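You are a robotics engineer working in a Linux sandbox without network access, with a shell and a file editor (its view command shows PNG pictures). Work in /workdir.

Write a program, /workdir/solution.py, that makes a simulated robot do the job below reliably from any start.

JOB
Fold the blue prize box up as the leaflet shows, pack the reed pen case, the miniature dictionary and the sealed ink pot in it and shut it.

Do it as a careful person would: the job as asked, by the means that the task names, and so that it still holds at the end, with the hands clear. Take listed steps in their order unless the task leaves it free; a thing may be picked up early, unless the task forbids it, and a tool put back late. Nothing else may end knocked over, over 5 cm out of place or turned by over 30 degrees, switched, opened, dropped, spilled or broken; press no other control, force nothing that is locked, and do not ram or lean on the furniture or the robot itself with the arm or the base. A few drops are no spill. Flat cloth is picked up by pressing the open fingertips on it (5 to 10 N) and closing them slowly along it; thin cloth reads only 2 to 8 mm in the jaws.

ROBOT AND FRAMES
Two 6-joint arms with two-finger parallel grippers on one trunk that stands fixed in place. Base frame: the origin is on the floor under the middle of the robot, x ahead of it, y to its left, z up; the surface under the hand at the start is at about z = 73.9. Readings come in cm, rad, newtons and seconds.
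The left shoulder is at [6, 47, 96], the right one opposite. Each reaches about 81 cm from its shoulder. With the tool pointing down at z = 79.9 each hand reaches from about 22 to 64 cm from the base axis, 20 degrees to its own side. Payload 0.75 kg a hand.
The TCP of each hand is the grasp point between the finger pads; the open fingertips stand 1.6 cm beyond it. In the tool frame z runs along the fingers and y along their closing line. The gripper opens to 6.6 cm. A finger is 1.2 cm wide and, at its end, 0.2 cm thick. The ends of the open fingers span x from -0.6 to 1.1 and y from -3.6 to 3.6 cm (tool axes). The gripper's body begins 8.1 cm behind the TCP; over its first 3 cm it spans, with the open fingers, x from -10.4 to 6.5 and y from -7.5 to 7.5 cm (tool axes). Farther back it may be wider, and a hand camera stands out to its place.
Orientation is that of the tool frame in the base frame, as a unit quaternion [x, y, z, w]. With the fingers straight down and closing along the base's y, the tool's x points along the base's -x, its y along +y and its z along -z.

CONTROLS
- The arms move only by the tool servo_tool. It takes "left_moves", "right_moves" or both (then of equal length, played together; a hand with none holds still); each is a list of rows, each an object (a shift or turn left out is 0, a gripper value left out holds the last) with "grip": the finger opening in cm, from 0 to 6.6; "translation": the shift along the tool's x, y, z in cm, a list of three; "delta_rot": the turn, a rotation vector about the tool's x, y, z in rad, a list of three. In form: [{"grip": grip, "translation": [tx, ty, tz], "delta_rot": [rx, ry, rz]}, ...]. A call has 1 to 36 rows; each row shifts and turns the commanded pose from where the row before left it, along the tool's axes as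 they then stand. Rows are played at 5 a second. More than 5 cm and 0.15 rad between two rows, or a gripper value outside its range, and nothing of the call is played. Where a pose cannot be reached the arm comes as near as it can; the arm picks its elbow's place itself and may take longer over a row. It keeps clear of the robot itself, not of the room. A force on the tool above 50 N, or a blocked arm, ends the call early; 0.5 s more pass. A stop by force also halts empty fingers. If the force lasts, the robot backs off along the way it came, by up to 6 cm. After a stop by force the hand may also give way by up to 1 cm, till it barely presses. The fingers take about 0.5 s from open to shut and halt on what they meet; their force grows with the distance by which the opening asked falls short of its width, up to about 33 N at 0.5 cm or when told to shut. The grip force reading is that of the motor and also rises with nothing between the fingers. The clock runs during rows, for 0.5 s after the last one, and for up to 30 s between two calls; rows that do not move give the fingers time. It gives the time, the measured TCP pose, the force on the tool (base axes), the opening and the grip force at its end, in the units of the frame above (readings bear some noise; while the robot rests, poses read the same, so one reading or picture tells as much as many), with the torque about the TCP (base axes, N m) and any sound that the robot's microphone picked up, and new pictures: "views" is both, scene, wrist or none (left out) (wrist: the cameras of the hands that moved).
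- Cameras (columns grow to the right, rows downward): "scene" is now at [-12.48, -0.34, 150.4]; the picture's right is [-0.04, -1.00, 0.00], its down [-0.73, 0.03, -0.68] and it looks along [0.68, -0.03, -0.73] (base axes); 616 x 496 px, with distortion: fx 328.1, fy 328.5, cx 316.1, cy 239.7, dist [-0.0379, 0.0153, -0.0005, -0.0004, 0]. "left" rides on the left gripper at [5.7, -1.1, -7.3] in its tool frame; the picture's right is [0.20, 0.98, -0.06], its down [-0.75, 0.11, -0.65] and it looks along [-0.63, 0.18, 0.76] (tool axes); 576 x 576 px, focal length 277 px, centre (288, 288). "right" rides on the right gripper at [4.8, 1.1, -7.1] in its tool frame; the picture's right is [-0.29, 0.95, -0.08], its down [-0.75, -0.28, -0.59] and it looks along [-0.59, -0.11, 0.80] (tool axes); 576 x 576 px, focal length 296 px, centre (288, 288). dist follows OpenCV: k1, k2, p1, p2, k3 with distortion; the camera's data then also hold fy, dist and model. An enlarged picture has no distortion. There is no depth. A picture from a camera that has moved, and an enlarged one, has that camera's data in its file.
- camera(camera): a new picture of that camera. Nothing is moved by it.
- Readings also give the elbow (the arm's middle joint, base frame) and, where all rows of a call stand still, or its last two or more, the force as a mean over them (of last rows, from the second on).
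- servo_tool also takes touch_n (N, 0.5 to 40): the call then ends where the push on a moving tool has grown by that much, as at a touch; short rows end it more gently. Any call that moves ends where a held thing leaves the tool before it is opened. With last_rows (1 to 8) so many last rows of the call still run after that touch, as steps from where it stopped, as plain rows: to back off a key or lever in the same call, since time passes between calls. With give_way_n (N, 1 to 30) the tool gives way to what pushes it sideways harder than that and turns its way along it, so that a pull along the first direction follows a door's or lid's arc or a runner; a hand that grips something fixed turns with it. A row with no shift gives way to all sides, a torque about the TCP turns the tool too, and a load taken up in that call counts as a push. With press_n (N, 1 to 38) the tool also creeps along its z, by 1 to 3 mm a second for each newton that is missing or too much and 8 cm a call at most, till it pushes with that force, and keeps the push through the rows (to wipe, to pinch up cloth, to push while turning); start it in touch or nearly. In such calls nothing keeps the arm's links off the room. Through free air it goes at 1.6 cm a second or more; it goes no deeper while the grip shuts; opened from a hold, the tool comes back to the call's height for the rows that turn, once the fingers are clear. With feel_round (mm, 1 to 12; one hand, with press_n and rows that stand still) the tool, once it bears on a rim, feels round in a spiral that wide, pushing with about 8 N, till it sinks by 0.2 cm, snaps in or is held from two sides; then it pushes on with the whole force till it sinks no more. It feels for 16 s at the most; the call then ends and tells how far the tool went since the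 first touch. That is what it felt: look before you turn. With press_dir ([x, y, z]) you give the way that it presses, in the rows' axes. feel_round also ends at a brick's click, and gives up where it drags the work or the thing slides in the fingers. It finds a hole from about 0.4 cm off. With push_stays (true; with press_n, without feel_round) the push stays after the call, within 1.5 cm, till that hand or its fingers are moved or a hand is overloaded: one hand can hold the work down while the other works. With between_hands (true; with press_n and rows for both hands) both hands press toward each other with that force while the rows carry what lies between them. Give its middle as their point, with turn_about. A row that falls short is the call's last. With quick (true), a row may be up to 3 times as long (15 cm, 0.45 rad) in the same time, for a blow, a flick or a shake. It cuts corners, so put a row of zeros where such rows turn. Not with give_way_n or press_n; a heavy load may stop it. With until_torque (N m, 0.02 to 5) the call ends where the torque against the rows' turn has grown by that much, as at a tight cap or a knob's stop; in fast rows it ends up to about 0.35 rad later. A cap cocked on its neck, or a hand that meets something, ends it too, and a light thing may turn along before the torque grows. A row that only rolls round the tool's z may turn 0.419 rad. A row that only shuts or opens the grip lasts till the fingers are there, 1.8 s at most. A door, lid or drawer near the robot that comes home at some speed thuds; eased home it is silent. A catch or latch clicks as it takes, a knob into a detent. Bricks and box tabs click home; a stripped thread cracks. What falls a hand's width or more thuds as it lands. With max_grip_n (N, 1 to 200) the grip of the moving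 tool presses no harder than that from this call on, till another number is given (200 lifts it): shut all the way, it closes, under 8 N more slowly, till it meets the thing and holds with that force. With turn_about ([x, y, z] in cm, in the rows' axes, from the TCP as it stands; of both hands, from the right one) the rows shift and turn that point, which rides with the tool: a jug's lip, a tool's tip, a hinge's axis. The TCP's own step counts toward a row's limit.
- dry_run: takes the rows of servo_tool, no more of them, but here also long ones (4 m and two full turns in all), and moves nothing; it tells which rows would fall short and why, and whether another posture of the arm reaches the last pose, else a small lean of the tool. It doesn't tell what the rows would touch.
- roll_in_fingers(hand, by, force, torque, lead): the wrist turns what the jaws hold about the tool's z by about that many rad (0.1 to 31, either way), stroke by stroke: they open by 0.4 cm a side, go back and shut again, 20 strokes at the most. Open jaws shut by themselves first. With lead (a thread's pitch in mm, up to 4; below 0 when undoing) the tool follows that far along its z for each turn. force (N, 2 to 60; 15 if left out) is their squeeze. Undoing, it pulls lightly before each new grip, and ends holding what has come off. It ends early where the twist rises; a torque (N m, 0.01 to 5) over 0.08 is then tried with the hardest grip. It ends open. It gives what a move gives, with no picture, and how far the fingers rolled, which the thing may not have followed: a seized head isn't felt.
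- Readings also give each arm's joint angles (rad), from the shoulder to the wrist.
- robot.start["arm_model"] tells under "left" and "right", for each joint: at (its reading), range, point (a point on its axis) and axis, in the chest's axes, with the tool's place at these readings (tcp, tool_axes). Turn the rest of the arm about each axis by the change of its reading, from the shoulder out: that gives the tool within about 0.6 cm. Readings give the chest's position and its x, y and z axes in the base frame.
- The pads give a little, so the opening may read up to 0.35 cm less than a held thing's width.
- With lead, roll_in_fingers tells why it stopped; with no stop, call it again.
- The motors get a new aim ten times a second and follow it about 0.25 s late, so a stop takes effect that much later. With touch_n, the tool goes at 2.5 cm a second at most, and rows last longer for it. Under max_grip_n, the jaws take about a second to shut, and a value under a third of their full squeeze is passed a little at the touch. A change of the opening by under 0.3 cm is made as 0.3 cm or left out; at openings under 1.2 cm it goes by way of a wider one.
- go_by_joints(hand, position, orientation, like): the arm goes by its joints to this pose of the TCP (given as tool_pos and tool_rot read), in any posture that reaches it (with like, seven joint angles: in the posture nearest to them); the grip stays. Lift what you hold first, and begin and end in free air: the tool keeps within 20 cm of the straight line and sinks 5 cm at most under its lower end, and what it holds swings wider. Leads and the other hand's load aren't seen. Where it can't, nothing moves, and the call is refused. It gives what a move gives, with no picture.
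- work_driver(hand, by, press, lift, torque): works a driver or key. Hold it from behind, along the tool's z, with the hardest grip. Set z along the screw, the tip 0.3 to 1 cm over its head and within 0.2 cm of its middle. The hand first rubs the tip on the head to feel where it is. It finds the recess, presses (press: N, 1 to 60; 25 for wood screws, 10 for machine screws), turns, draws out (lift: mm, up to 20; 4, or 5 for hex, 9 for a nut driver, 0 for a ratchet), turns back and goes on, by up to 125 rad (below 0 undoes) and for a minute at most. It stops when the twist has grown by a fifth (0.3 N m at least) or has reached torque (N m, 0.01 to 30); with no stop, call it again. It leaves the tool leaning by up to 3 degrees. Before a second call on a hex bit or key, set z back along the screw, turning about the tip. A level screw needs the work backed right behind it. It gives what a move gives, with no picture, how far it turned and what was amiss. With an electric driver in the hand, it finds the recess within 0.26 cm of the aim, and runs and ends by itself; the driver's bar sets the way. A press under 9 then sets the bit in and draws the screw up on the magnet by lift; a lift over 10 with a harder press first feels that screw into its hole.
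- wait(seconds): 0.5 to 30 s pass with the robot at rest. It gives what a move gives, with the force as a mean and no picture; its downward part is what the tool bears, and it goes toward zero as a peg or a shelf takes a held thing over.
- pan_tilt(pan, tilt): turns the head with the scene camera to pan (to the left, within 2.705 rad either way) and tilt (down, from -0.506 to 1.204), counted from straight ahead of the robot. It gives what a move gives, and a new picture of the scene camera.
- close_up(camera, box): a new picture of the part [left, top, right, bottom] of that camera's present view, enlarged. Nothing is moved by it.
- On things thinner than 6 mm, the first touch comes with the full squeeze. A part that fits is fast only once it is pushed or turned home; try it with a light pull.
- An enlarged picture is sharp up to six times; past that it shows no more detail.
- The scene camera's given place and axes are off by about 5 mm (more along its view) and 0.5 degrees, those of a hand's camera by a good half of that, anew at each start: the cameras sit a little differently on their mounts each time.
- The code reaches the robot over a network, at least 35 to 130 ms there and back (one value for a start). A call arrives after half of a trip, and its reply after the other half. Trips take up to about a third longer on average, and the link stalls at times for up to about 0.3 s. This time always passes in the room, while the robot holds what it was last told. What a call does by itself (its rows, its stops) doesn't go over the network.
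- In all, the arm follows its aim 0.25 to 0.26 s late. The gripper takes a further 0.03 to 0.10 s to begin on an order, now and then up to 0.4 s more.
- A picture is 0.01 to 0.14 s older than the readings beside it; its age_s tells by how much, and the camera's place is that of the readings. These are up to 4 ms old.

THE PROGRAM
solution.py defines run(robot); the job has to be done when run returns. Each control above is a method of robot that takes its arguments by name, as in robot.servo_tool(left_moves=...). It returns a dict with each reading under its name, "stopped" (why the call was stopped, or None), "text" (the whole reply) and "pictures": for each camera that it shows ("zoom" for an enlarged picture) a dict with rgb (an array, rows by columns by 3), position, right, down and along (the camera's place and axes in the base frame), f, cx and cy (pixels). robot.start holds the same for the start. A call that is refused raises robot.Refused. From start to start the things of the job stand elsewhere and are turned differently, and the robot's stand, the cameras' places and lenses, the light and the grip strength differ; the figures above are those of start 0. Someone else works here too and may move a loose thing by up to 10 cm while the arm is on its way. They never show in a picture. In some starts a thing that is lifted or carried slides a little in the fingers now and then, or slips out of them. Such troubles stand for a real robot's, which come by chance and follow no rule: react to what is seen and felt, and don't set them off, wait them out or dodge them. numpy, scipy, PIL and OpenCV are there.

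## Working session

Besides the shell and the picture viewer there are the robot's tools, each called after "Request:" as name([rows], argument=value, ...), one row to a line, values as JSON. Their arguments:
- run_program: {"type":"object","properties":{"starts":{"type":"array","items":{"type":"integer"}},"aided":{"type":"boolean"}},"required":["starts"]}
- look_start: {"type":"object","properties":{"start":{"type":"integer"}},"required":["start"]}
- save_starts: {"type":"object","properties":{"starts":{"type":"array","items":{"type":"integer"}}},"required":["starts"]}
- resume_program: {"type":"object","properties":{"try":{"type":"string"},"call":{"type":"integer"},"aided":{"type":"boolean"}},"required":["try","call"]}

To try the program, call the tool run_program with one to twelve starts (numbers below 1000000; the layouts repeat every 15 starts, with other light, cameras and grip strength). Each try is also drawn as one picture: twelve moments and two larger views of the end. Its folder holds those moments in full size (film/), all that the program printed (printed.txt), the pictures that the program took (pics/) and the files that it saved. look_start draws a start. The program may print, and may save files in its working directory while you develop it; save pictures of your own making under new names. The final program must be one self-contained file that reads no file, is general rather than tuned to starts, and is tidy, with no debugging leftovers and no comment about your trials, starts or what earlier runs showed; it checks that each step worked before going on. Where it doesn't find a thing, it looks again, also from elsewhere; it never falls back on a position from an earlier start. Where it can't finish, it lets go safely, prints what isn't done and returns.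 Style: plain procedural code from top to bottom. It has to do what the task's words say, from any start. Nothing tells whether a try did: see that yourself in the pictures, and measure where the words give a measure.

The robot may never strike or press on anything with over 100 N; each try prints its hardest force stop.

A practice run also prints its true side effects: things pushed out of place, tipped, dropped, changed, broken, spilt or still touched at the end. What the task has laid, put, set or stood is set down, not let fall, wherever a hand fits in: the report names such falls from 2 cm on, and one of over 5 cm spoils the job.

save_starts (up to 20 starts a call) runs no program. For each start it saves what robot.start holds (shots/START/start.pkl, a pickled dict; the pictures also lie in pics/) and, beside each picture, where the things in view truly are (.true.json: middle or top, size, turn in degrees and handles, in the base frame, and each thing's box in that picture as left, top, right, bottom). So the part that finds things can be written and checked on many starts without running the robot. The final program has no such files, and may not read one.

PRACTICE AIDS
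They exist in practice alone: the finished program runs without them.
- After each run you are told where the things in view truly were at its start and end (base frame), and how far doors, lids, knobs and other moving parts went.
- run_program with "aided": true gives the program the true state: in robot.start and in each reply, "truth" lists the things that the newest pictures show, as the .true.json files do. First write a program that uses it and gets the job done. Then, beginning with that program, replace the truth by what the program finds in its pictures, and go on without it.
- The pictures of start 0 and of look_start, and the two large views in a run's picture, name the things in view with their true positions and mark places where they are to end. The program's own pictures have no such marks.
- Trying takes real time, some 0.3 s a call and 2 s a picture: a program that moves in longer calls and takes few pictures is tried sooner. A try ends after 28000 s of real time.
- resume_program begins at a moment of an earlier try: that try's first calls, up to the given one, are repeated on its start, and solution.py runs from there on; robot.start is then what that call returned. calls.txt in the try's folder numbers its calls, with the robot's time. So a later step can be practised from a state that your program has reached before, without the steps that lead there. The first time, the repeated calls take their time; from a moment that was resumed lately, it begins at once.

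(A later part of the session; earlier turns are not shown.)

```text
truly, at the start (base frame, cm): blue prize box middle [43.6, -11.6, 74.1], turned 26.0 degrees; reed pen case middle [57.6, 34.9, 75.0], turned 16.0 degrees; blue prize box inside top [43.5, -11.5, 74.2], turned 26.0 degrees; miniature dictionary middle [52.2, -32.3, 75.3], turned -94.0 degrees; sealed ink pot middle [42.1, -37.6, 75.4], turned -116.0 degrees; blue prize box left front ear middle [37.8, -24.5, 74.1], turned to -0.0 degrees (shut 90.0, open 0.0); blue prize box left side middle [33.9, -16.3, 74.1], turned to 0.0 degrees (shut 90.0, open 0.0); blue prize box front wall middle [47.5, -19.6, 74.1], turned to -0.0 degrees (shut 90.0, open 0.0); blue prize box wall top middle [48.5, -21.8, 74.1], turned to -0.0 degrees (shut 90.0, open 0.0); blue prize box inner wall middle [49.6, -24.0, 74.1], turned to 0.0 degrees (shut 90.0, open 0.0); blue prize box left back ear middle [30.1, -8.4, 74.1], turned to 0.0 degrees (shut 90.0, open 0.0); blue prize box lid flap middle [32.7, 10.9, 74.1], turned to 0.0 degrees (shut 90.0, open 0.0); blue prize box left lid wing middle [27.2, -0.2, 74.1], turned to 0.0 degrees (shut 90.0, open 0.0); blue prize box back wall middle [39.8, -3.7, 74.1], turned to -0.0 degrees (shut 90.0, open 0.0); blue prize box lid middle [36.2, 3.8, 74.1], turned to -0.0 degrees (shut 90.0, open 0.0); blue prize box right front ear middle [57.3, -15.1, 74.1], turned to -0.0 degrees (shut 90.0, open 0.0)
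truly, at the end (base frame, cm): blue prize box middle [43.6, -11.6, 74.1], turned 26.0 degrees; reed pen case middle [57.6, 34.9, 75.0], turned 16.0 degrees; blue prize box inside top [43.5, -11.5, 74.2], turned 26.0 degrees; miniature dictionary middle [52.2, -32.3, 75.3], turned -94.0 degrees; sealed ink pot middle [42.1, -37.6, 75.4], turned -116.0 degrees; blue prize box left front ear middle [37.8, -24.5, 74.1], turned to -0.0 degrees (shut 90.0, open 0.0); blue prize box left side middle [33.9, -16.3, 74.1], turned to 0.0 degrees (shut 90.0, open 0.0); blue prize box inner wall middle [49.6, -24.0, 74.1], turned to 0.0 degrees (shut 90.0, open 0.0); blue prize box wall top middle [48.5, -21.8, 74.1], turned to -0.0 degrees (shut 90.0, open 0.0); blue prize box front wall middle [47.5, -19.6, 74.1], turned to -0.0 degrees (shut 90.0, open 0.0); blue prize box lid flap middle [32.7, 10.9, 74.1], turned to 0.0 degrees (shut 90.0, open 0.0); blue prize box left back ear middle [30.1, -8.4, 74.1], turned to 0.0 degrees (shut 90.0, open 0.0)
truly, parts that move: blue prize box left front ear turns from 90 (shut) to 0 (open) degrees: -0 at the start, -0 to -0 on the way, -0 at the end; blue prize box left side turns from 90 (shut) to 0 (open) degrees: 0 at the start, 0 to 0 on the way, 0 at the end; blue prize box front wall turns from 90 (shut) to 0 (open) degrees: -0 at the start, -0 to -0 on the way, -0 at the end; blue prize box wall top turns from 90 (shut) to 0 (open) degrees: -0 at the start, -0 to -0 on the way, -0 at the end; blue prize box inner wall turns from 90 (shut) to 0 (open) degrees: 0 at the start, 0 to 0 on the way, 0 at the end; blue prize box left back ear turns from 90 (shut) to 0 (open) degrees: 0 at the start, 0 to 0 on the way, 0 at the end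; blue prize box lid flap turns from 90 (shut) to 0 (open) degrees: 0 at the start, 0 to 0 on the way, 0 at the end; blue prize box left lid wing turns from 90 (shut) to 0 (open) degrees: 0 at the start, 0 to 0 on the way, 0 at the end
make room miniature dictionary: it is no longer there
make room miniature dictionary: it is no longer there
make room miniature dictionary: it is no longer there
make room miniature dictionary: it is no longer there
make room miniature dictionary: it is no longer there
make room miniature dictionary: it is no longer there
Could not make room miniature dictionary. Not done: set up, fold sides, fold front, fold lid, pack things, shut box

start 65: the program ran to its end; ended at 643 s after 331 calls; force stops 0; side effects: none; picture: runs/078_start65/film.png
truly, at the start (base frame, cm): blue prize box middle [46.7, -11.1, 74.7], turned 5.0 degrees; reed pen case middle [50.6, 27.3, 75.7], turned -39.0 degrees; blue prize box inside top [46.7, -10.9, 74.9], turned 5.0 degrees; miniature dictionary middle [51.7, -36.5, 75.8], turned -123.0 degrees; sealed ink pot middle [39.5, -40.1, 76.2], turned -124.0 degrees; blue prize box left lid wing middle [35.3, 5.4, 74.7], turned to 0.0 degrees (shut 90.0, open 0.0); blue prize box left back ear middle [35.1, -3.3, 74.7], turned to 0.0 degrees (shut 90.0, open 0.0); blue prize box lid middle [45.1, 6.0, 74.7], turned to -0.0 degrees (shut 90.0, open 0.0); blue prize box back wall middle [45.9, -2.3, 74.7], turned to -0.0 degrees (shut 90.0, open 0.0); blue prize box lid flap middle [44.4, 13.8, 74.7], turned to 0.0 degrees (shut 90.0, open 0.0); blue prize box left side middle [35.9, -12.1, 74.7], turned to 0.0 degrees (shut 90.0, open 0.0); blue prize box right lid wing middle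 [54.8, 7.1, 74.7], turned to 0.0 degrees (shut 90.0, open 0.0); blue prize box right back ear middle [56.6, -1.4, 74.7], turned to 0.0 degrees (shut 90.0, open 0.0); blue prize box inner wall middle [47.9, -24.8, 74.7], turned to 0.0 degrees (shut 90.0, open 0.0); blue prize box left front ear middle [36.7, -21.1, 74.7], turned to -0.0 degrees (shut 90.0, open 0.0); blue prize box wall top middle [47.7, -22.3, 74.7], turned to -0.0 degrees (shut 90.0, open 0.0)
truly, at the end (base frame, cm): blue prize box middle [38.6, -7.2, 74.7], turned 0.0 degrees; reed pen case middle [50.6, 27.3, 75.7], turned -39.0 degrees; blue prize box inside top [38.6, -7.1, 74.9], turned 0.0 degrees; miniature dictionary middle [51.7, -36.5, 75.8], turned -123.0 degrees; sealed ink pot middle [39.5, -40.1, 76.2], turned -124.0 degrees; blue prize box wall top middle [38.6, -16.4, 78.5], turned to 55.0 degrees (shut 90.0, open 0.0); blue prize box inner wall middle [38.6, -14.4, 79.6], turned to 49.3 degrees (shut 90.0, open 0.0); blue prize box left front ear middle [32.7, -13.7, 76.9], turned to 86.7 degrees (shut 90.0, open 0.0); blue prize box front wall middle [38.6, -15.2, 76.5], turned to 52.2 degrees (shut 90.0, open 0.0); blue prize box lid flap middle [38.6, 17.7, 74.7], turned to -0.0 degrees (shut 90.0, open 0.0); blue prize box right front ear middle [44.7, -13.7, 77.1], turned to 86.5 degrees (shut 90.0, open 0.0); blue prize box left side middle [29.9, -7.2, 76.9], turned to 89.3 degrees (shut 90.0, open 0.0); blue prize box left lid wing middle [28.8, 10.1, 74.7], turned to 0.0 degrees (shut 90.0, open 0.0); blue prize box lid middle [38.6, 9.9, 74.7], turned to 0.0 degrees (shut 90.0, open 0.0)
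truly, parts that move: blue prize box left lid wing turns from 90 (shut) to 0 (open) degrees: 0 at the start, 0 to 0 on the way, 0 at the end; blue prize box left back ear turns from 90 (shut) to 0 (open) degrees: 0 at the start, -53.4 to 143.3 on the way, 84.4 at the end; blue prize box lid turns from 90 (shut) to 0 (open) degrees: -0 at the start, -0.1 to 0.2 on the way, 0 at the end; blue prize box back wall turns from 90 (shut) to 0 (open) degrees: -0 at the start, -0.3 to 0.1 on the way, -0 at the end; blue prize box lid flap turns from 90 (shut) to 0 (open) degrees: 0 at the start, 0 to 0 on the way, -0 at the end; blue prize box left side turns from 90 (shut) to 0 (open) degrees: 0 at the start, -0.1 to 152.9 on the way, 89.3 at the end; blue prize box right lid wing turns from 90 (shut) to 0 (open) degrees: 0 at the start, 0 to 0 on the way, 0 at the end; blue prize box right back ear turns from 90 (shut) to 0 (open) degrees: 0 at the start, -24.7 to 143.3 on the way, 84.3 at the end
failed roll_front  247
failed roll_front  262
failed roll_front  280
failed roll_front  297
failed roll_front  313
failed roll_front  329
Could not roll front. Not done: fold front, fold lid, pack things, shut box

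start 66: the program ran to its end; ended at 192 s after 120 calls; force stops 6, the hardest at 50 N; side effects: none; picture: runs/078_start66/film.png
truly, at the start (base frame, cm): blue prize box middle [40.3, -6.4, 74.6], turned 4.0 degrees; reed pen case middle [40.1, 31.8, 75.5], turned 10.0 degrees; blue prize box inside top [40.3, -6.2, 74.7], turned 4.0 degrees; miniature dictionary middle [50.1, -36.1, 75.8], turned -127.0 degrees; sealed ink pot middle [54.5, -25.7, 76.2], turned -128.0 degrees; blue prize box left front ear middle [30.2, -16.2, 74.6], turned to -0.0 degrees (shut 90.0, open 0.0); blue prize box left lid wing middle [29.4, 10.3, 74.6], turned to 0.0 degrees (shut 90.0, open 0.0); blue prize box inner wall middle [41.3, -20.1, 74.6], turned to 0.0 degrees (shut 90.0, open 0.0); blue prize box left back ear middle [29.0, 1.6, 74.6], turned to 0.0 degrees (shut 90.0, open 0.0); blue prize box wall top middle [41.1, -17.7, 74.6], turned to -0.0 degrees (shut 90.0, open 0.0); blue prize box front wall middle [40.9, -15.2, 74.6], turned to -0.0 degrees (shut 90.0, open 0.0); blue prize box lid middle [39.2, 10.7, 74.6], turned to -0.0 degrees (shut 90.0, open 0.0); blue prize box back wall middle [39.7, 2.4, 74.6], turned to -0.0 degrees (shut 90.0, open 0.0); blue prize box left side middle [29.6, -7.1, 74.6], turned to 0.0 degrees (shut 90.0, open 0.0); blue prize box lid flap middle [38.6, 18.5, 74.6], turned to 0.0 degrees (shut 90.0, open 0.0); blue prize box right front ear middle [51.7, -14.7, 74.6], turned to -0.0 degrees (shut 90.0, open 0.0)
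truly, at the end (base frame, cm): blue prize box middle [39.6, -6.4, 74.6], turned 2.0 degrees; reed pen case middle [40.1, 31.8, 75.5], turned 10.0 degrees; blue prize box inside top [39.6, -6.3, 74.7], turned 2.0 degrees; miniature dictionary middle [50.1, -36.1, 75.8], turned -127.0 degrees; sealed ink pot middle [55.2, -33.1, 76.2], turned -129.0 degrees; blue prize box lid flap middle [38.9, 18.5, 74.6], turned to -0.0 degrees (shut 90.0, open 0.0); blue prize box inner wall middle [40.0, -20.2, 74.6], turned to 0.0 degrees (shut 90.0, open 0.0); blue prize box left front ear middle [29.1, -15.8, 74.6], turned to 0.0 degrees (shut 90.0, open 0.0); blue prize box wall top middle [39.9, -17.7, 74.6], turned to 0.0 degrees (shut 90.0, open 0.0); blue prize box front wall middle [39.9, -15.3, 74.6], turned to -0.0 degrees (shut 90.0, open 0.0); wooden spindle middle [43.5, -75.5, 83.5], turned -85.0 degrees; blue prize box left lid wing middle [29.3, 10.7, 74.6], turned to 0.0 degrees (shut 90.0, open 0.0); blue prize box lid middle [39.1, 10.7, 74.6], turned to 0.0 degrees (shut 90.0, open 0.0); wooden spindle middle [43.9, -80.0, 83.5], turned -85.0 degrees; blue prize box right front ear middle [50.7, -15.1, 74.6], turned to -0.0 degrees (shut 90.0, open 0.0); blue prize box left side middle [28.8, -6.7, 74.6], turned to -0.0 degrees (shut 90.0, open 0.0)
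truly, parts that move: blue prize box left front ear turns from 90 (shut) to 0 (open) degrees: -0 at the start, -0 to -0 on the way, 0 at the end; blue prize box left lid wing turns from 90 (shut) to 0 (open) degrees: 0 at the start, 0 to 0 on the way, 0 at the end; blue prize box inner wall turns from 90 (shut) to 0 (open) degrees: 0 at the start, 0 to 0 on the way, 0 at the end; blue prize box left back ear turns from 90 (shut) to 0 (open) degrees: 0 at the start, 0 to 0 on the way, 0 at the end; blue prize box wall top turns from 90 (shut) to 0 (open) degrees: -0 at the start, -0 to -0 on the way, 0 at the end; blue prize box front wall turns from 90 (shut) to 0 (open) degrees: -0 at the start, -0 to -0 on the way, -0 at the end; blue prize box lid turns from 90 (shut) to 0 (open) degrees: -0 at the start, -0 to 0.1 on the way, 0 at the end; blue prize box back wall turns from 90 (shut) to 0 (open) degrees: -0 at the start, -0 to -0 on the way, -0 at the end
make room sealed ink pot: it is no longer there
slide box: stopped in row 19 (left hand): the force on the tool passed its limit at 50 N (the readings are from after the stop); the commanded pose is now the measured one
slide box: stopped in row 17 (left hand): the force on the tool passed its limit at 50 N (the readings are from after the stop); the commanded pose is now the measured one
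slide box: stopped in row 17 (left hand): the force on the tool passed its limit at 50 N (the readings are from after the stop); the commanded pose is now the measured one
slide box: stopped in row 16 (left hand): the force on the tool passed its limit at 50 N (the readings are from after the stop); the commanded pose is now the measured one
slide box: stopped in row 16 (left hand): the force on the tool passed its limit at 50 N (the readings are from after the stop); the commanded pose is now the measured one
slide box: stopped in row 15 (left hand): the force on the tool passed its limit at 50 N (the readings are from after the stop); the commanded pose is now the measured one
Could not slide box. Not done: set up, fold sides, fold front, fold lid, pack things, shut box

start 68: the program ran to its end; ended at 709 s after 367 calls; force stops 0; side effects: none; picture: runs/078_start68/film.png
truly, at the start (base frame, cm): blue prize box middle [47.6, -10.0, 73.1], turned 17.0 degrees; reed pen case middle [47.5, 34.0, 74.1], turned -17.0 degrees; blue prize box inside top [47.5, -9.8, 73.3], turned 17.0 degrees; miniature dictionary middle [66.7, -18.4, 74.4], turned -54.0 degrees; sealed ink pot middle [54.6, -28.8, 74.6], turned -79.0 degrees; blue prize box left front ear middle [39.8, -21.7, 73.1], turned to -0.0 degrees (shut 90.0, open 0.0); blue prize box left side middle [37.2, -13.1, 73.1], turned to 0.0 degrees (shut 90.0, open 0.0); blue prize box front wall middle [50.1, -18.4, 73.1], turned to -0.0 degrees (shut 90.0, open 0.0); blue prize box wall top middle [50.8, -20.8, 73.1], turned to -0.0 degrees (shut 90.0, open 0.0); blue prize box inner wall middle [51.5, -23.2, 73.1], turned to 0.0 degrees (shut 90.0, open 0.0); blue prize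 box left back ear middle [34.7, -4.7, 73.1], turned to 0.0 degrees (shut 90.0, open 0.0); blue prize box left lid wing middle [33.2, 3.9, 73.1], turned to 0.0 degrees (shut 90.0, open 0.0); blue prize box lid flap middle [40.5, 14.0, 73.1], turned to 0.0 degrees (shut 90.0, open 0.0); blue prize box back wall middle [45.1, -1.5, 73.1], turned to -0.0 degrees (shut 90.0, open 0.0); blue prize box right front ear middle [60.5, -15.6, 73.1], turned to -0.0 degrees (shut 90.0, open 0.0); blue prize box lid middle [42.7, 6.4, 73.1], turned to -0.0 degrees (shut 90.0, open 0.0)
truly, at the end (base frame, cm): blue prize box middle [41.4, -7.0, 73.2], turned 2.0 degrees; reed pen case middle [47.5, 34.0, 74.1], turned -17.0 degrees; blue prize box inside top [41.4, -6.8, 73.3], turned 2.0 degrees; miniature dictionary middle [52.1, -36.9, 74.4], turned -90.0 degrees; sealed ink pot middle [42.6, -37.2, 74.6], turned -86.0 degrees; blue prize box wall top middle [41.7, -16.2, 76.9], turned to 46.3 degrees (shut 90.0, open 0.0); blue prize box inner wall middle [41.6, -14.3, 78.3], turned to 50.8 degrees (shut 90.0, open 0.0); blue prize box lid flap middle [40.5, 18.0, 73.2], turned to 0.0 degrees (shut 90.0, open 0.0); blue prize box left front ear middle [35.5, -13.6, 75.5], turned to 87.2 degrees (shut 90.0, open 0.0); blue prize box front wall middle [41.7, -15.0, 74.9], turned to 52.2 degrees (shut 90.0, open 0.0); blue prize box left lid wing middle [31.0, 10.1, 73.2], turned to 0.0 degrees (shut 90.0, open 0.0); blue prize box right front ear middle [47.8, -13.2, 75.6], turned to 87.7 degrees (shut 90.0, open 0.0); blue prize box left side middle [32.6, -7.3, 75.3], turned to 85.8 degrees (shut 90.0, open 0.0); blue prize box lid middle [40.8, 10.1, 73.2], turned to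 0.2 degrees (shut 90.0, open 0.0); wooden spindle middle [52.0, -76.0, 81.5], turned -116.0 degrees
truly, parts that move: blue prize box left front ear turns from 90 (shut) to 0 (open) degrees: -0 at the start, -22.8 to 147.6 on the way, 87.2 at the end; blue prize box left side turns from 90 (shut) to 0 (open) degrees: 0 at the start, 0 to 144.1 on the way, 85.8 at the end; blue prize box front wall turns from 90 (shut) to 0 (open) degrees: -0 at the start, -0.1 to 91.1 on the way, 52.2 at the end; blue prize box wall top turns from 90 (shut) to 0 (open) degrees: -0 at the start, -0 to 82.2 on the way, 46.3 at the end; blue prize box inner wall turns from 90 (shut) to 0 (open) degrees: 0 at the start, -1.1 to 91.6 on the way, 50.8 at the end; blue prize box left back ear turns from 90 (shut) to 0 (open) degrees: 0 at the start, -22.8 to 147.3 on the way, 87 at the end; blue prize box left lid wing turns from 90 (shut) to 0 (open) degrees: 0 at the start, 0 to 0 on the way, 0 at the end; blue prize box lid flap turns from 90 (shut) to 0 (open) degrees: 0 at the start, 0 to 0 on the way, 0 at the end
failed roll_front  287
failed roll_front  305
failed roll_front  320
failed roll_front  335
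failed roll_front  350
failed roll_front  365
Could not roll front. Not done: fold front, fold lid, pack things, shut box

start 69: the program ran to its end; ended at 628 s after 329 calls; force stops 0; side effects: none; picture: runs/078_start69/film.png
truly, at the start (base frame, cm): blue prize box middle [49.0, -7.7, 74.9], turned 4.0 degrees; reed pen case middle [56.9, 27.8, 75.9], turned -32.0 degrees; blue prize box inside top [48.9, -7.5, 75.1], turned 4.0 degrees; miniature dictionary middle [56.7, -33.8, 76.1], turned -91.0 degrees; sealed ink pot middle [30.9, -35.5, 76.4], turned -85.0 degrees; blue prize box left front ear middle [38.8, -17.5, 74.9], turned to -0.0 degrees (shut 90.0, open 0.0); blue prize box inner wall middle [50.0, -21.4, 74.9], turned to 0.0 degrees (shut 90.0, open 0.0); blue prize box wall top middle [49.8, -19.0, 74.9], turned to -0.0 degrees (shut 90.0, open 0.0); blue prize box front wall middle [49.6, -16.5, 74.9], turned to -0.0 degrees (shut 90.0, open 0.0); blue prize box left lid wing middle [37.9, 8.9, 74.9], turned to 0.0 degrees (shut 90.0, open 0.0); blue prize box left back ear middle [37.5, 0.2, 74.9], turned to 0.0 degrees (shut 90.0, open 0.0); blue prize box left side middle [38.2, -8.5, 74.9], turned to 0.0 degrees (shut 90.0, open 0.0); blue prize box lid middle [47.7, 9.4, 74.9], turned to -0.0 degrees (shut 90.0, open 0.0); blue prize box back wall middle [48.3, 1.1, 74.9], turned to -0.0 degrees (shut 90.0, open 0.0); blue prize box lid flap middle [47.1, 17.2, 74.9], turned to 0.0 degrees (shut 90.0, open 0.0); blue prize box right front ear middle [60.4, -15.9, 74.9], turned to -0.0 degrees (shut 90.0, open 0.0)
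truly, at the end (base frame, cm): blue prize box middle [40.0, -6.4, 74.9], turned 2.0 degrees; reed pen case middle [56.9, 27.8, 75.9], turned -32.0 degrees; blue prize box inside top [40.0, -6.2, 75.1], turned 2.0 degrees; miniature dictionary middle [56.7, -33.8, 76.1], turned -91.0 degrees; sealed ink pot middle [30.9, -35.5, 76.4], turned -85.0 degrees; blue prize box wall top middle [40.3, -15.6, 78.7], turned to 46.2 degrees (shut 90.0, open 0.0); blue prize box lid flap middle [39.2, 18.6, 75.0], turned to 0.0 degrees (shut 90.0, open 0.0); blue prize box inner wall middle [40.3, -13.7, 80.1], turned to 51.7 degrees (shut 90.0, open 0.0); blue prize box left front ear middle [34.3, -13.1, 77.1], turned to 86.5 degrees (shut 90.0, open 0.0); blue prize box front wall middle [40.3, -14.4, 76.7], turned to 52.3 degrees (shut 90.0, open 0.0); blue prize box left lid wing middle [29.6, 10.7, 75.0], turned to 0.0 degrees (shut 90.0, open 0.0); blue prize box right front ear middle [46.4, -12.6, 77.3], turned to 88.4 degrees (shut 90.0, open 0.0); blue prize box lid middle [39.4, 10.7, 74.9], turned to 0.1 degrees (shut 90.0, open 0.0); blue prize box left side middle [31.4, -6.7, 77.1], turned to 89.1 degrees (shut 90.0, open 0.0)
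truly, parts that move: blue prize box left front ear turns from 90 (shut) to 0 (open) degrees: -0 at the start, -44.6 to 144.9 on the way, 86.5 at the end; blue prize box inner wall turns from 90 (shut) to 0 (open) degrees: 0 at the start, -0.8 to 93.5 on the way, 51.7 at the end; blue prize box wall top turns from 90 (shut) to 0 (open) degrees: -0 at the start, -0 to 81.9 on the way, 46.2 at the end; blue prize box front wall turns from 90 (shut) to 0 (open) degrees: -0 at the start, -0.1 to 91.3 on the way, 52.3 at the end; blue prize box left lid wing turns from 90 (shut) to 0 (open) degrees: 0 at the start, 0 to 0 on the way, 0 at the end; blue prize box left back ear turns from 90 (shut) to 0 (open) degrees: 0 at the start, -44.5 to 144.7 on the way, 85.2 at the end; blue prize box left side turns from 90 (shut) to 0 (open) degrees: 0 at the start, 0 to 150.5 on the way, 89.1 at the end; blue prize box lid turns from 90 (shut) to 0 (open) degrees: -0 at the start, -0.1 to 0.2 on the way, 0.1 at the end
failed roll_front  251
failed roll_front  266
failed roll_front  280
failed roll_front  296
failed roll_front  311
failed roll_front  327
Could not roll front. Not done: fold front, fold lid, pack things, shut box

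start 70: the program ran to its end; ended at 1145 s after 644 calls; force stops 2, the hardest at 50 N; side effects: none; picture: runs/078_start70/film.png
truly, at the start (base frame, cm): blue prize box middle [42.3, -16.5, 74.7], turned -9.0 degrees; reed pen case middle [52.0, 20.1, 75.7], turned -10.0 degrees; blue prize box inside top [42.3, -16.4, 74.9], turned -9.0 degrees; miniature dictionary middle [60.5, -35.7, 75.9], turned -59.0 degrees; sealed ink pot middle [34.9, -35.3, 76.2], turned -122.0 degrees; blue prize box left back ear middle [33.0, -6.2, 74.7], turned to 0.0 degrees (shut 90.0, open 0.0); blue prize box left lid wing middle [35.3, 2.2, 74.7], turned to 0.0 degrees (shut 90.0, open 0.0); blue prize box inner wall middle [40.2, -30.1, 74.7], turned to 0.0 degrees (shut 90.0, open 0.0); blue prize box wall top middle [40.6, -27.7, 74.7], turned to -0.0 degrees (shut 90.0, open 0.0); blue prize box front wall middle [40.9, -25.2, 74.7], turned to -0.0 degrees (shut 90.0, open 0.0); blue prize box left side middle [31.6, -14.9, 74.7], turned to 0.0 degrees (shut 90.0, open 0.0); blue prize box lid middle [44.9, 0.4, 74.7], turned to -0.0 degrees (shut 90.0, open 0.0); blue prize box back wall middle [43.7, -7.8, 74.7], turned to -0.0 degrees (shut 90.0, open 0.0); blue prize box right front ear middle [51.6, -27.1, 74.7], turned to -0.0 degrees (shut 90.0, open 0.0); blue prize box left front ear middle [30.2, -23.8, 74.7], turned to -0.0 degrees (shut 90.0, open 0.0); blue prize box lid flap middle [46.2, 8.2, 74.7], turned to 0.0 degrees (shut 90.0, open 0.0)
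truly, at the end (base frame, cm): blue prize box middle [39.2, -6.1, 74.7], turned 0.0 degrees; reed pen case middle [39.5, -1.5, 76.0], turned -1.0 degrees; blue prize box inside top [39.2, -5.9, 74.9], turned 0.0 degrees; miniature dictionary middle [36.7, -7.1, 76.2], turned -91.0 degrees; sealed ink pot middle [43.6, -7.2, 76.5], turned -177.0 degrees; blue prize box wall top middle [39.2, -12.4, 79.1], turned to 81.0 degrees (shut 90.0, open 0.0); blue prize box left front ear middle [33.2, -12.4, 76.9], turned to 89.5 degrees (shut 90.0, open 0.0); blue prize box front wall middle [39.2, -12.7, 76.9], turned to 89.4 degrees (shut 90.0, open 0.0); blue prize box inner wall middle [39.2, -12.0, 77.0], turned to 98.0 degrees (shut 90.0, open 0.0); blue prize box lid flap middle [39.2, -11.6, 77.5], turned to 87.2 degrees (shut 90.0, open 0.0); blue prize box left side middle [30.5, -6.0, 76.9], turned to 89.1 degrees (shut 90.0, open 0.0); blue prize box left lid wing middle [31.1, -5.6, 77.5], turned to 93.4 degrees (shut 90.0, open 0.0); blue prize box lid middle [39.2, -5.3, 79.1], turned to 92.2 degrees (shut 90.0, open 0.0)
truly, parts that move: blue prize box left back ear turns from 90 (shut) to 0 (open) degrees: 0 at the start, -2.9 to 147.5 on the way, 90.7 at the end; blue prize box left lid wing turns from 90 (shut) to 0 (open) degrees: 0 at the start, 0 to 158.5 on the way, 93.4 at the end; blue prize box inner wall turns from 90 (shut) to 0 (open) degrees: 0 at the start, 0 to 124.7 on the way, 98 at the end; blue prize box wall top turns from 90 (shut) to 0 (open) degrees: -0 at the start, -0 to 85.1 on the way, 81 at the end; blue prize box front wall turns from 90 (shut) to 0 (open) degrees: -0 at the start, -0.1 to 90.7 on the way, 89.4 at the end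; blue prize box left side turns from 90 (shut) to 0 (open) degrees: 0 at the start, 0 to 135.8 on the way, 89.1 at the end; blue prize box lid turns from 90 (shut) to 0 (open) degrees: -0 at the start, -0.1 to 92.2 on the way, 92.2 at the end; blue prize box back wall turns from 90 (shut) to 0 (open) degrees: -0 at the start, -0.6 to 90.6 on the way, 88.1 at the end
slide box: stopped in row 25 (right hand): the force on the tool passed its limit at 50 N (the readings are from after the stop); the commanded pose is now the measured one
slide box: stopped in row 11 (right hand): the force on the tool passed its limit at 50 N (the readings are from after the stop); the commanded pose is now the measured one
failed slide_box  120
failed pack pot 572
The box is folded, packed and shut.

start 72: the program ran to its end; ended at 441 s after 253 calls; force stops 0; side effects: none; picture: runs/078_start72/film.png
truly, at the start (base frame, cm): blue prize box middle [43.8, -19.6, 74.0], turned -2.0 degrees; reed pen case middle [56.4, 27.9, 74.9], turned -46.0 degrees; blue prize box inside top [43.8, -19.5, 74.1], turned -2.0 degrees; miniature dictionary middle [46.6, -39.7, 75.0], turned -80.0 degrees; sealed ink pot middle [36.0, -38.6, 75.4], turned -124.0 degrees; blue prize box left lid wing middle [34.7, -1.8, 74.0], turned to 0.0 degrees (shut 90.0, open 0.0); blue prize box lid flap middle [44.8, 5.3, 74.0], turned to 0.0 degrees (shut 90.0, open 0.0); blue prize box lid middle [44.5, -2.5, 74.0], turned to -0.0 degrees (shut 90.0, open 0.0); blue prize box left back ear middle [33.4, -10.4, 74.0], turned to 0.0 degrees (shut 90.0, open 0.0); blue prize box left front ear middle [32.6, -28.2, 74.0], turned to -0.0 degrees (shut 90.0, open 0.0); blue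 prize box back wall middle [44.2, -10.8, 74.0], turned to -0.0 degrees (shut 90.0, open 0.0); blue prize box inner wall middle [43.2, -33.4, 74.0], turned to 0.0 degrees (shut 90.0, open 0.0); blue prize box wall top middle [43.3, -30.9, 74.0], turned to -0.0 degrees (shut 90.0, open 0.0); blue prize box front wall middle [43.4, -28.4, 74.0], turned to -0.0 degrees (shut 90.0, open 0.0); blue prize box right lid wing middle [54.3, -2.7, 74.0], turned to 0.0 degrees (shut 90.0, open 0.0); blue prize box left side middle [33.0, -19.2, 74.0], turned to 0.0 degrees (shut 90.0, open 0.0)
truly, at the end (base frame, cm): blue prize box middle [38.1, -8.8, 74.0], turned -4.0 degrees; reed pen case middle [56.4, 27.9, 74.9], turned -46.0 degrees; blue prize box inside top [38.1, -8.6, 74.1], turned -4.0 degrees; miniature dictionary middle [46.8, -44.2, 75.0], turned -90.0 degrees; sealed ink pot middle [36.8, -42.0, 75.4], turned -180.0 degrees; blue prize box inner wall middle [37.0, -22.5, 74.0], turned to -0.0 degrees (shut 90.0, open 0.0); blue prize box wall top middle [37.2, -20.1, 74.0], turned to -0.0 degrees (shut 90.0, open 0.0); blue prize box left front ear middle [26.7, -17.0, 74.6], turned to -0.0 degrees (shut 90.0, open 0.0); blue prize box front wall middle [37.4, -17.6, 74.0], turned to 0.1 degrees (shut 90.0, open 0.0); blue prize box lid flap middle [40.0, 16.1, 74.0], turned to -0.0 degrees (shut 90.0, open 0.0); blue prize box right front ear middle [48.1, -18.6, 74.0], turned to 0.0 degrees (shut 90.0, open 0.0); blue prize box left lid wing middle [29.6, 9.3, 74.0], turned to 0.0 degrees (shut 90.0, open 0.0); blue prize box left side middle [27.4, -8.0, 74.6], turned to 17.0 degrees (shut 90.0, open 0.0); wooden spindle middle [20.7, -81.9, 82.3], turned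 -92.0 degrees
truly, parts that move: blue prize box left lid wing turns from 90 (shut) to 0 (open) degrees: 0 at the start, 0 to 0 on the way, 0 at the end; blue prize box lid flap turns from 90 (shut) to 0 (open) degrees: 0 at the start, 0 to 0 on the way, -0 at the end; blue prize box lid turns from 90 (shut) to 0 (open) degrees: -0 at the start, -0 to -0 on the way, 0 at the end; blue prize box left back ear turns from 90 (shut) to 0 (open) degrees: 0 at the start, 0 to 0 on the way, 0 at the end; blue prize box left front ear turns from 90 (shut) to 0 (open) degrees: -0 at the start, -0 to -0 on the way, -0 at the end; blue prize box back wall turns from 90 (shut) to 0 (open) degrees: -0 at the start, -0 to -0 on the way, 0 at the end; blue prize box inner wall turns from 90 (shut) to 0 (open) degrees: 0 at the start, 0 to 0 on the way, -0 at the end; blue prize box wall top turns from 90 (shut) to 0 (open) degrees: -0 at the start, -0 to -0 on the way, -0 at the end
failed slide_box  80
failed start_fold far 153
failed start_fold far 171
failed start_fold far 191
failed start_fold far 207
failed start_fold far 233
failed start_fold far 251
Could not start fold far. Not done: fold sides, fold front, fold lid, pack things, shut box
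```

```bash
cd /workdir && ls && wc -l dev/*.py
```

```text
__pycache__
dev
dev_bak1
dev_bak2
dev_bak3
dev_bak4
dev_bak5
pics
runs
shots
solution.py
start0
view
    42 dev/base0.py
    27 dev/cal1.py
    20 dev/cal2.py
   183 dev/calib.py
   199 dev/ctl.py
   163 dev/dbg.py
     1 dev/e0.py
     1 dev/e1.py
     9 dev/e2.py
    25 dev/e3.py
    12 dev/e4.py
     6 dev/ed.py
    43 dev/fake.py
    42 dev/fing.py
   355 dev/fold.py
    31 dev/geo1.py
    17 dev/geo2.py
    98 dev/hands.py
    84 dev/kin.py
     9 dev/mk.py
   163 dev/model.py
    93 dev/model_old.py
   134 dev/pack.py
   261 dev/see.py
    12 dev/sheet.py
    23 dev/sm.py
    58 dev/steps.py
    18 dev/t.py
   142 dev/things.py
    23 dev/ti.py
    19 dev/tl.py
    20 dev/ts.py
    16 dev/tt.py
    16 dev/tv.py
    10 dev/v.py
  2375 total
```

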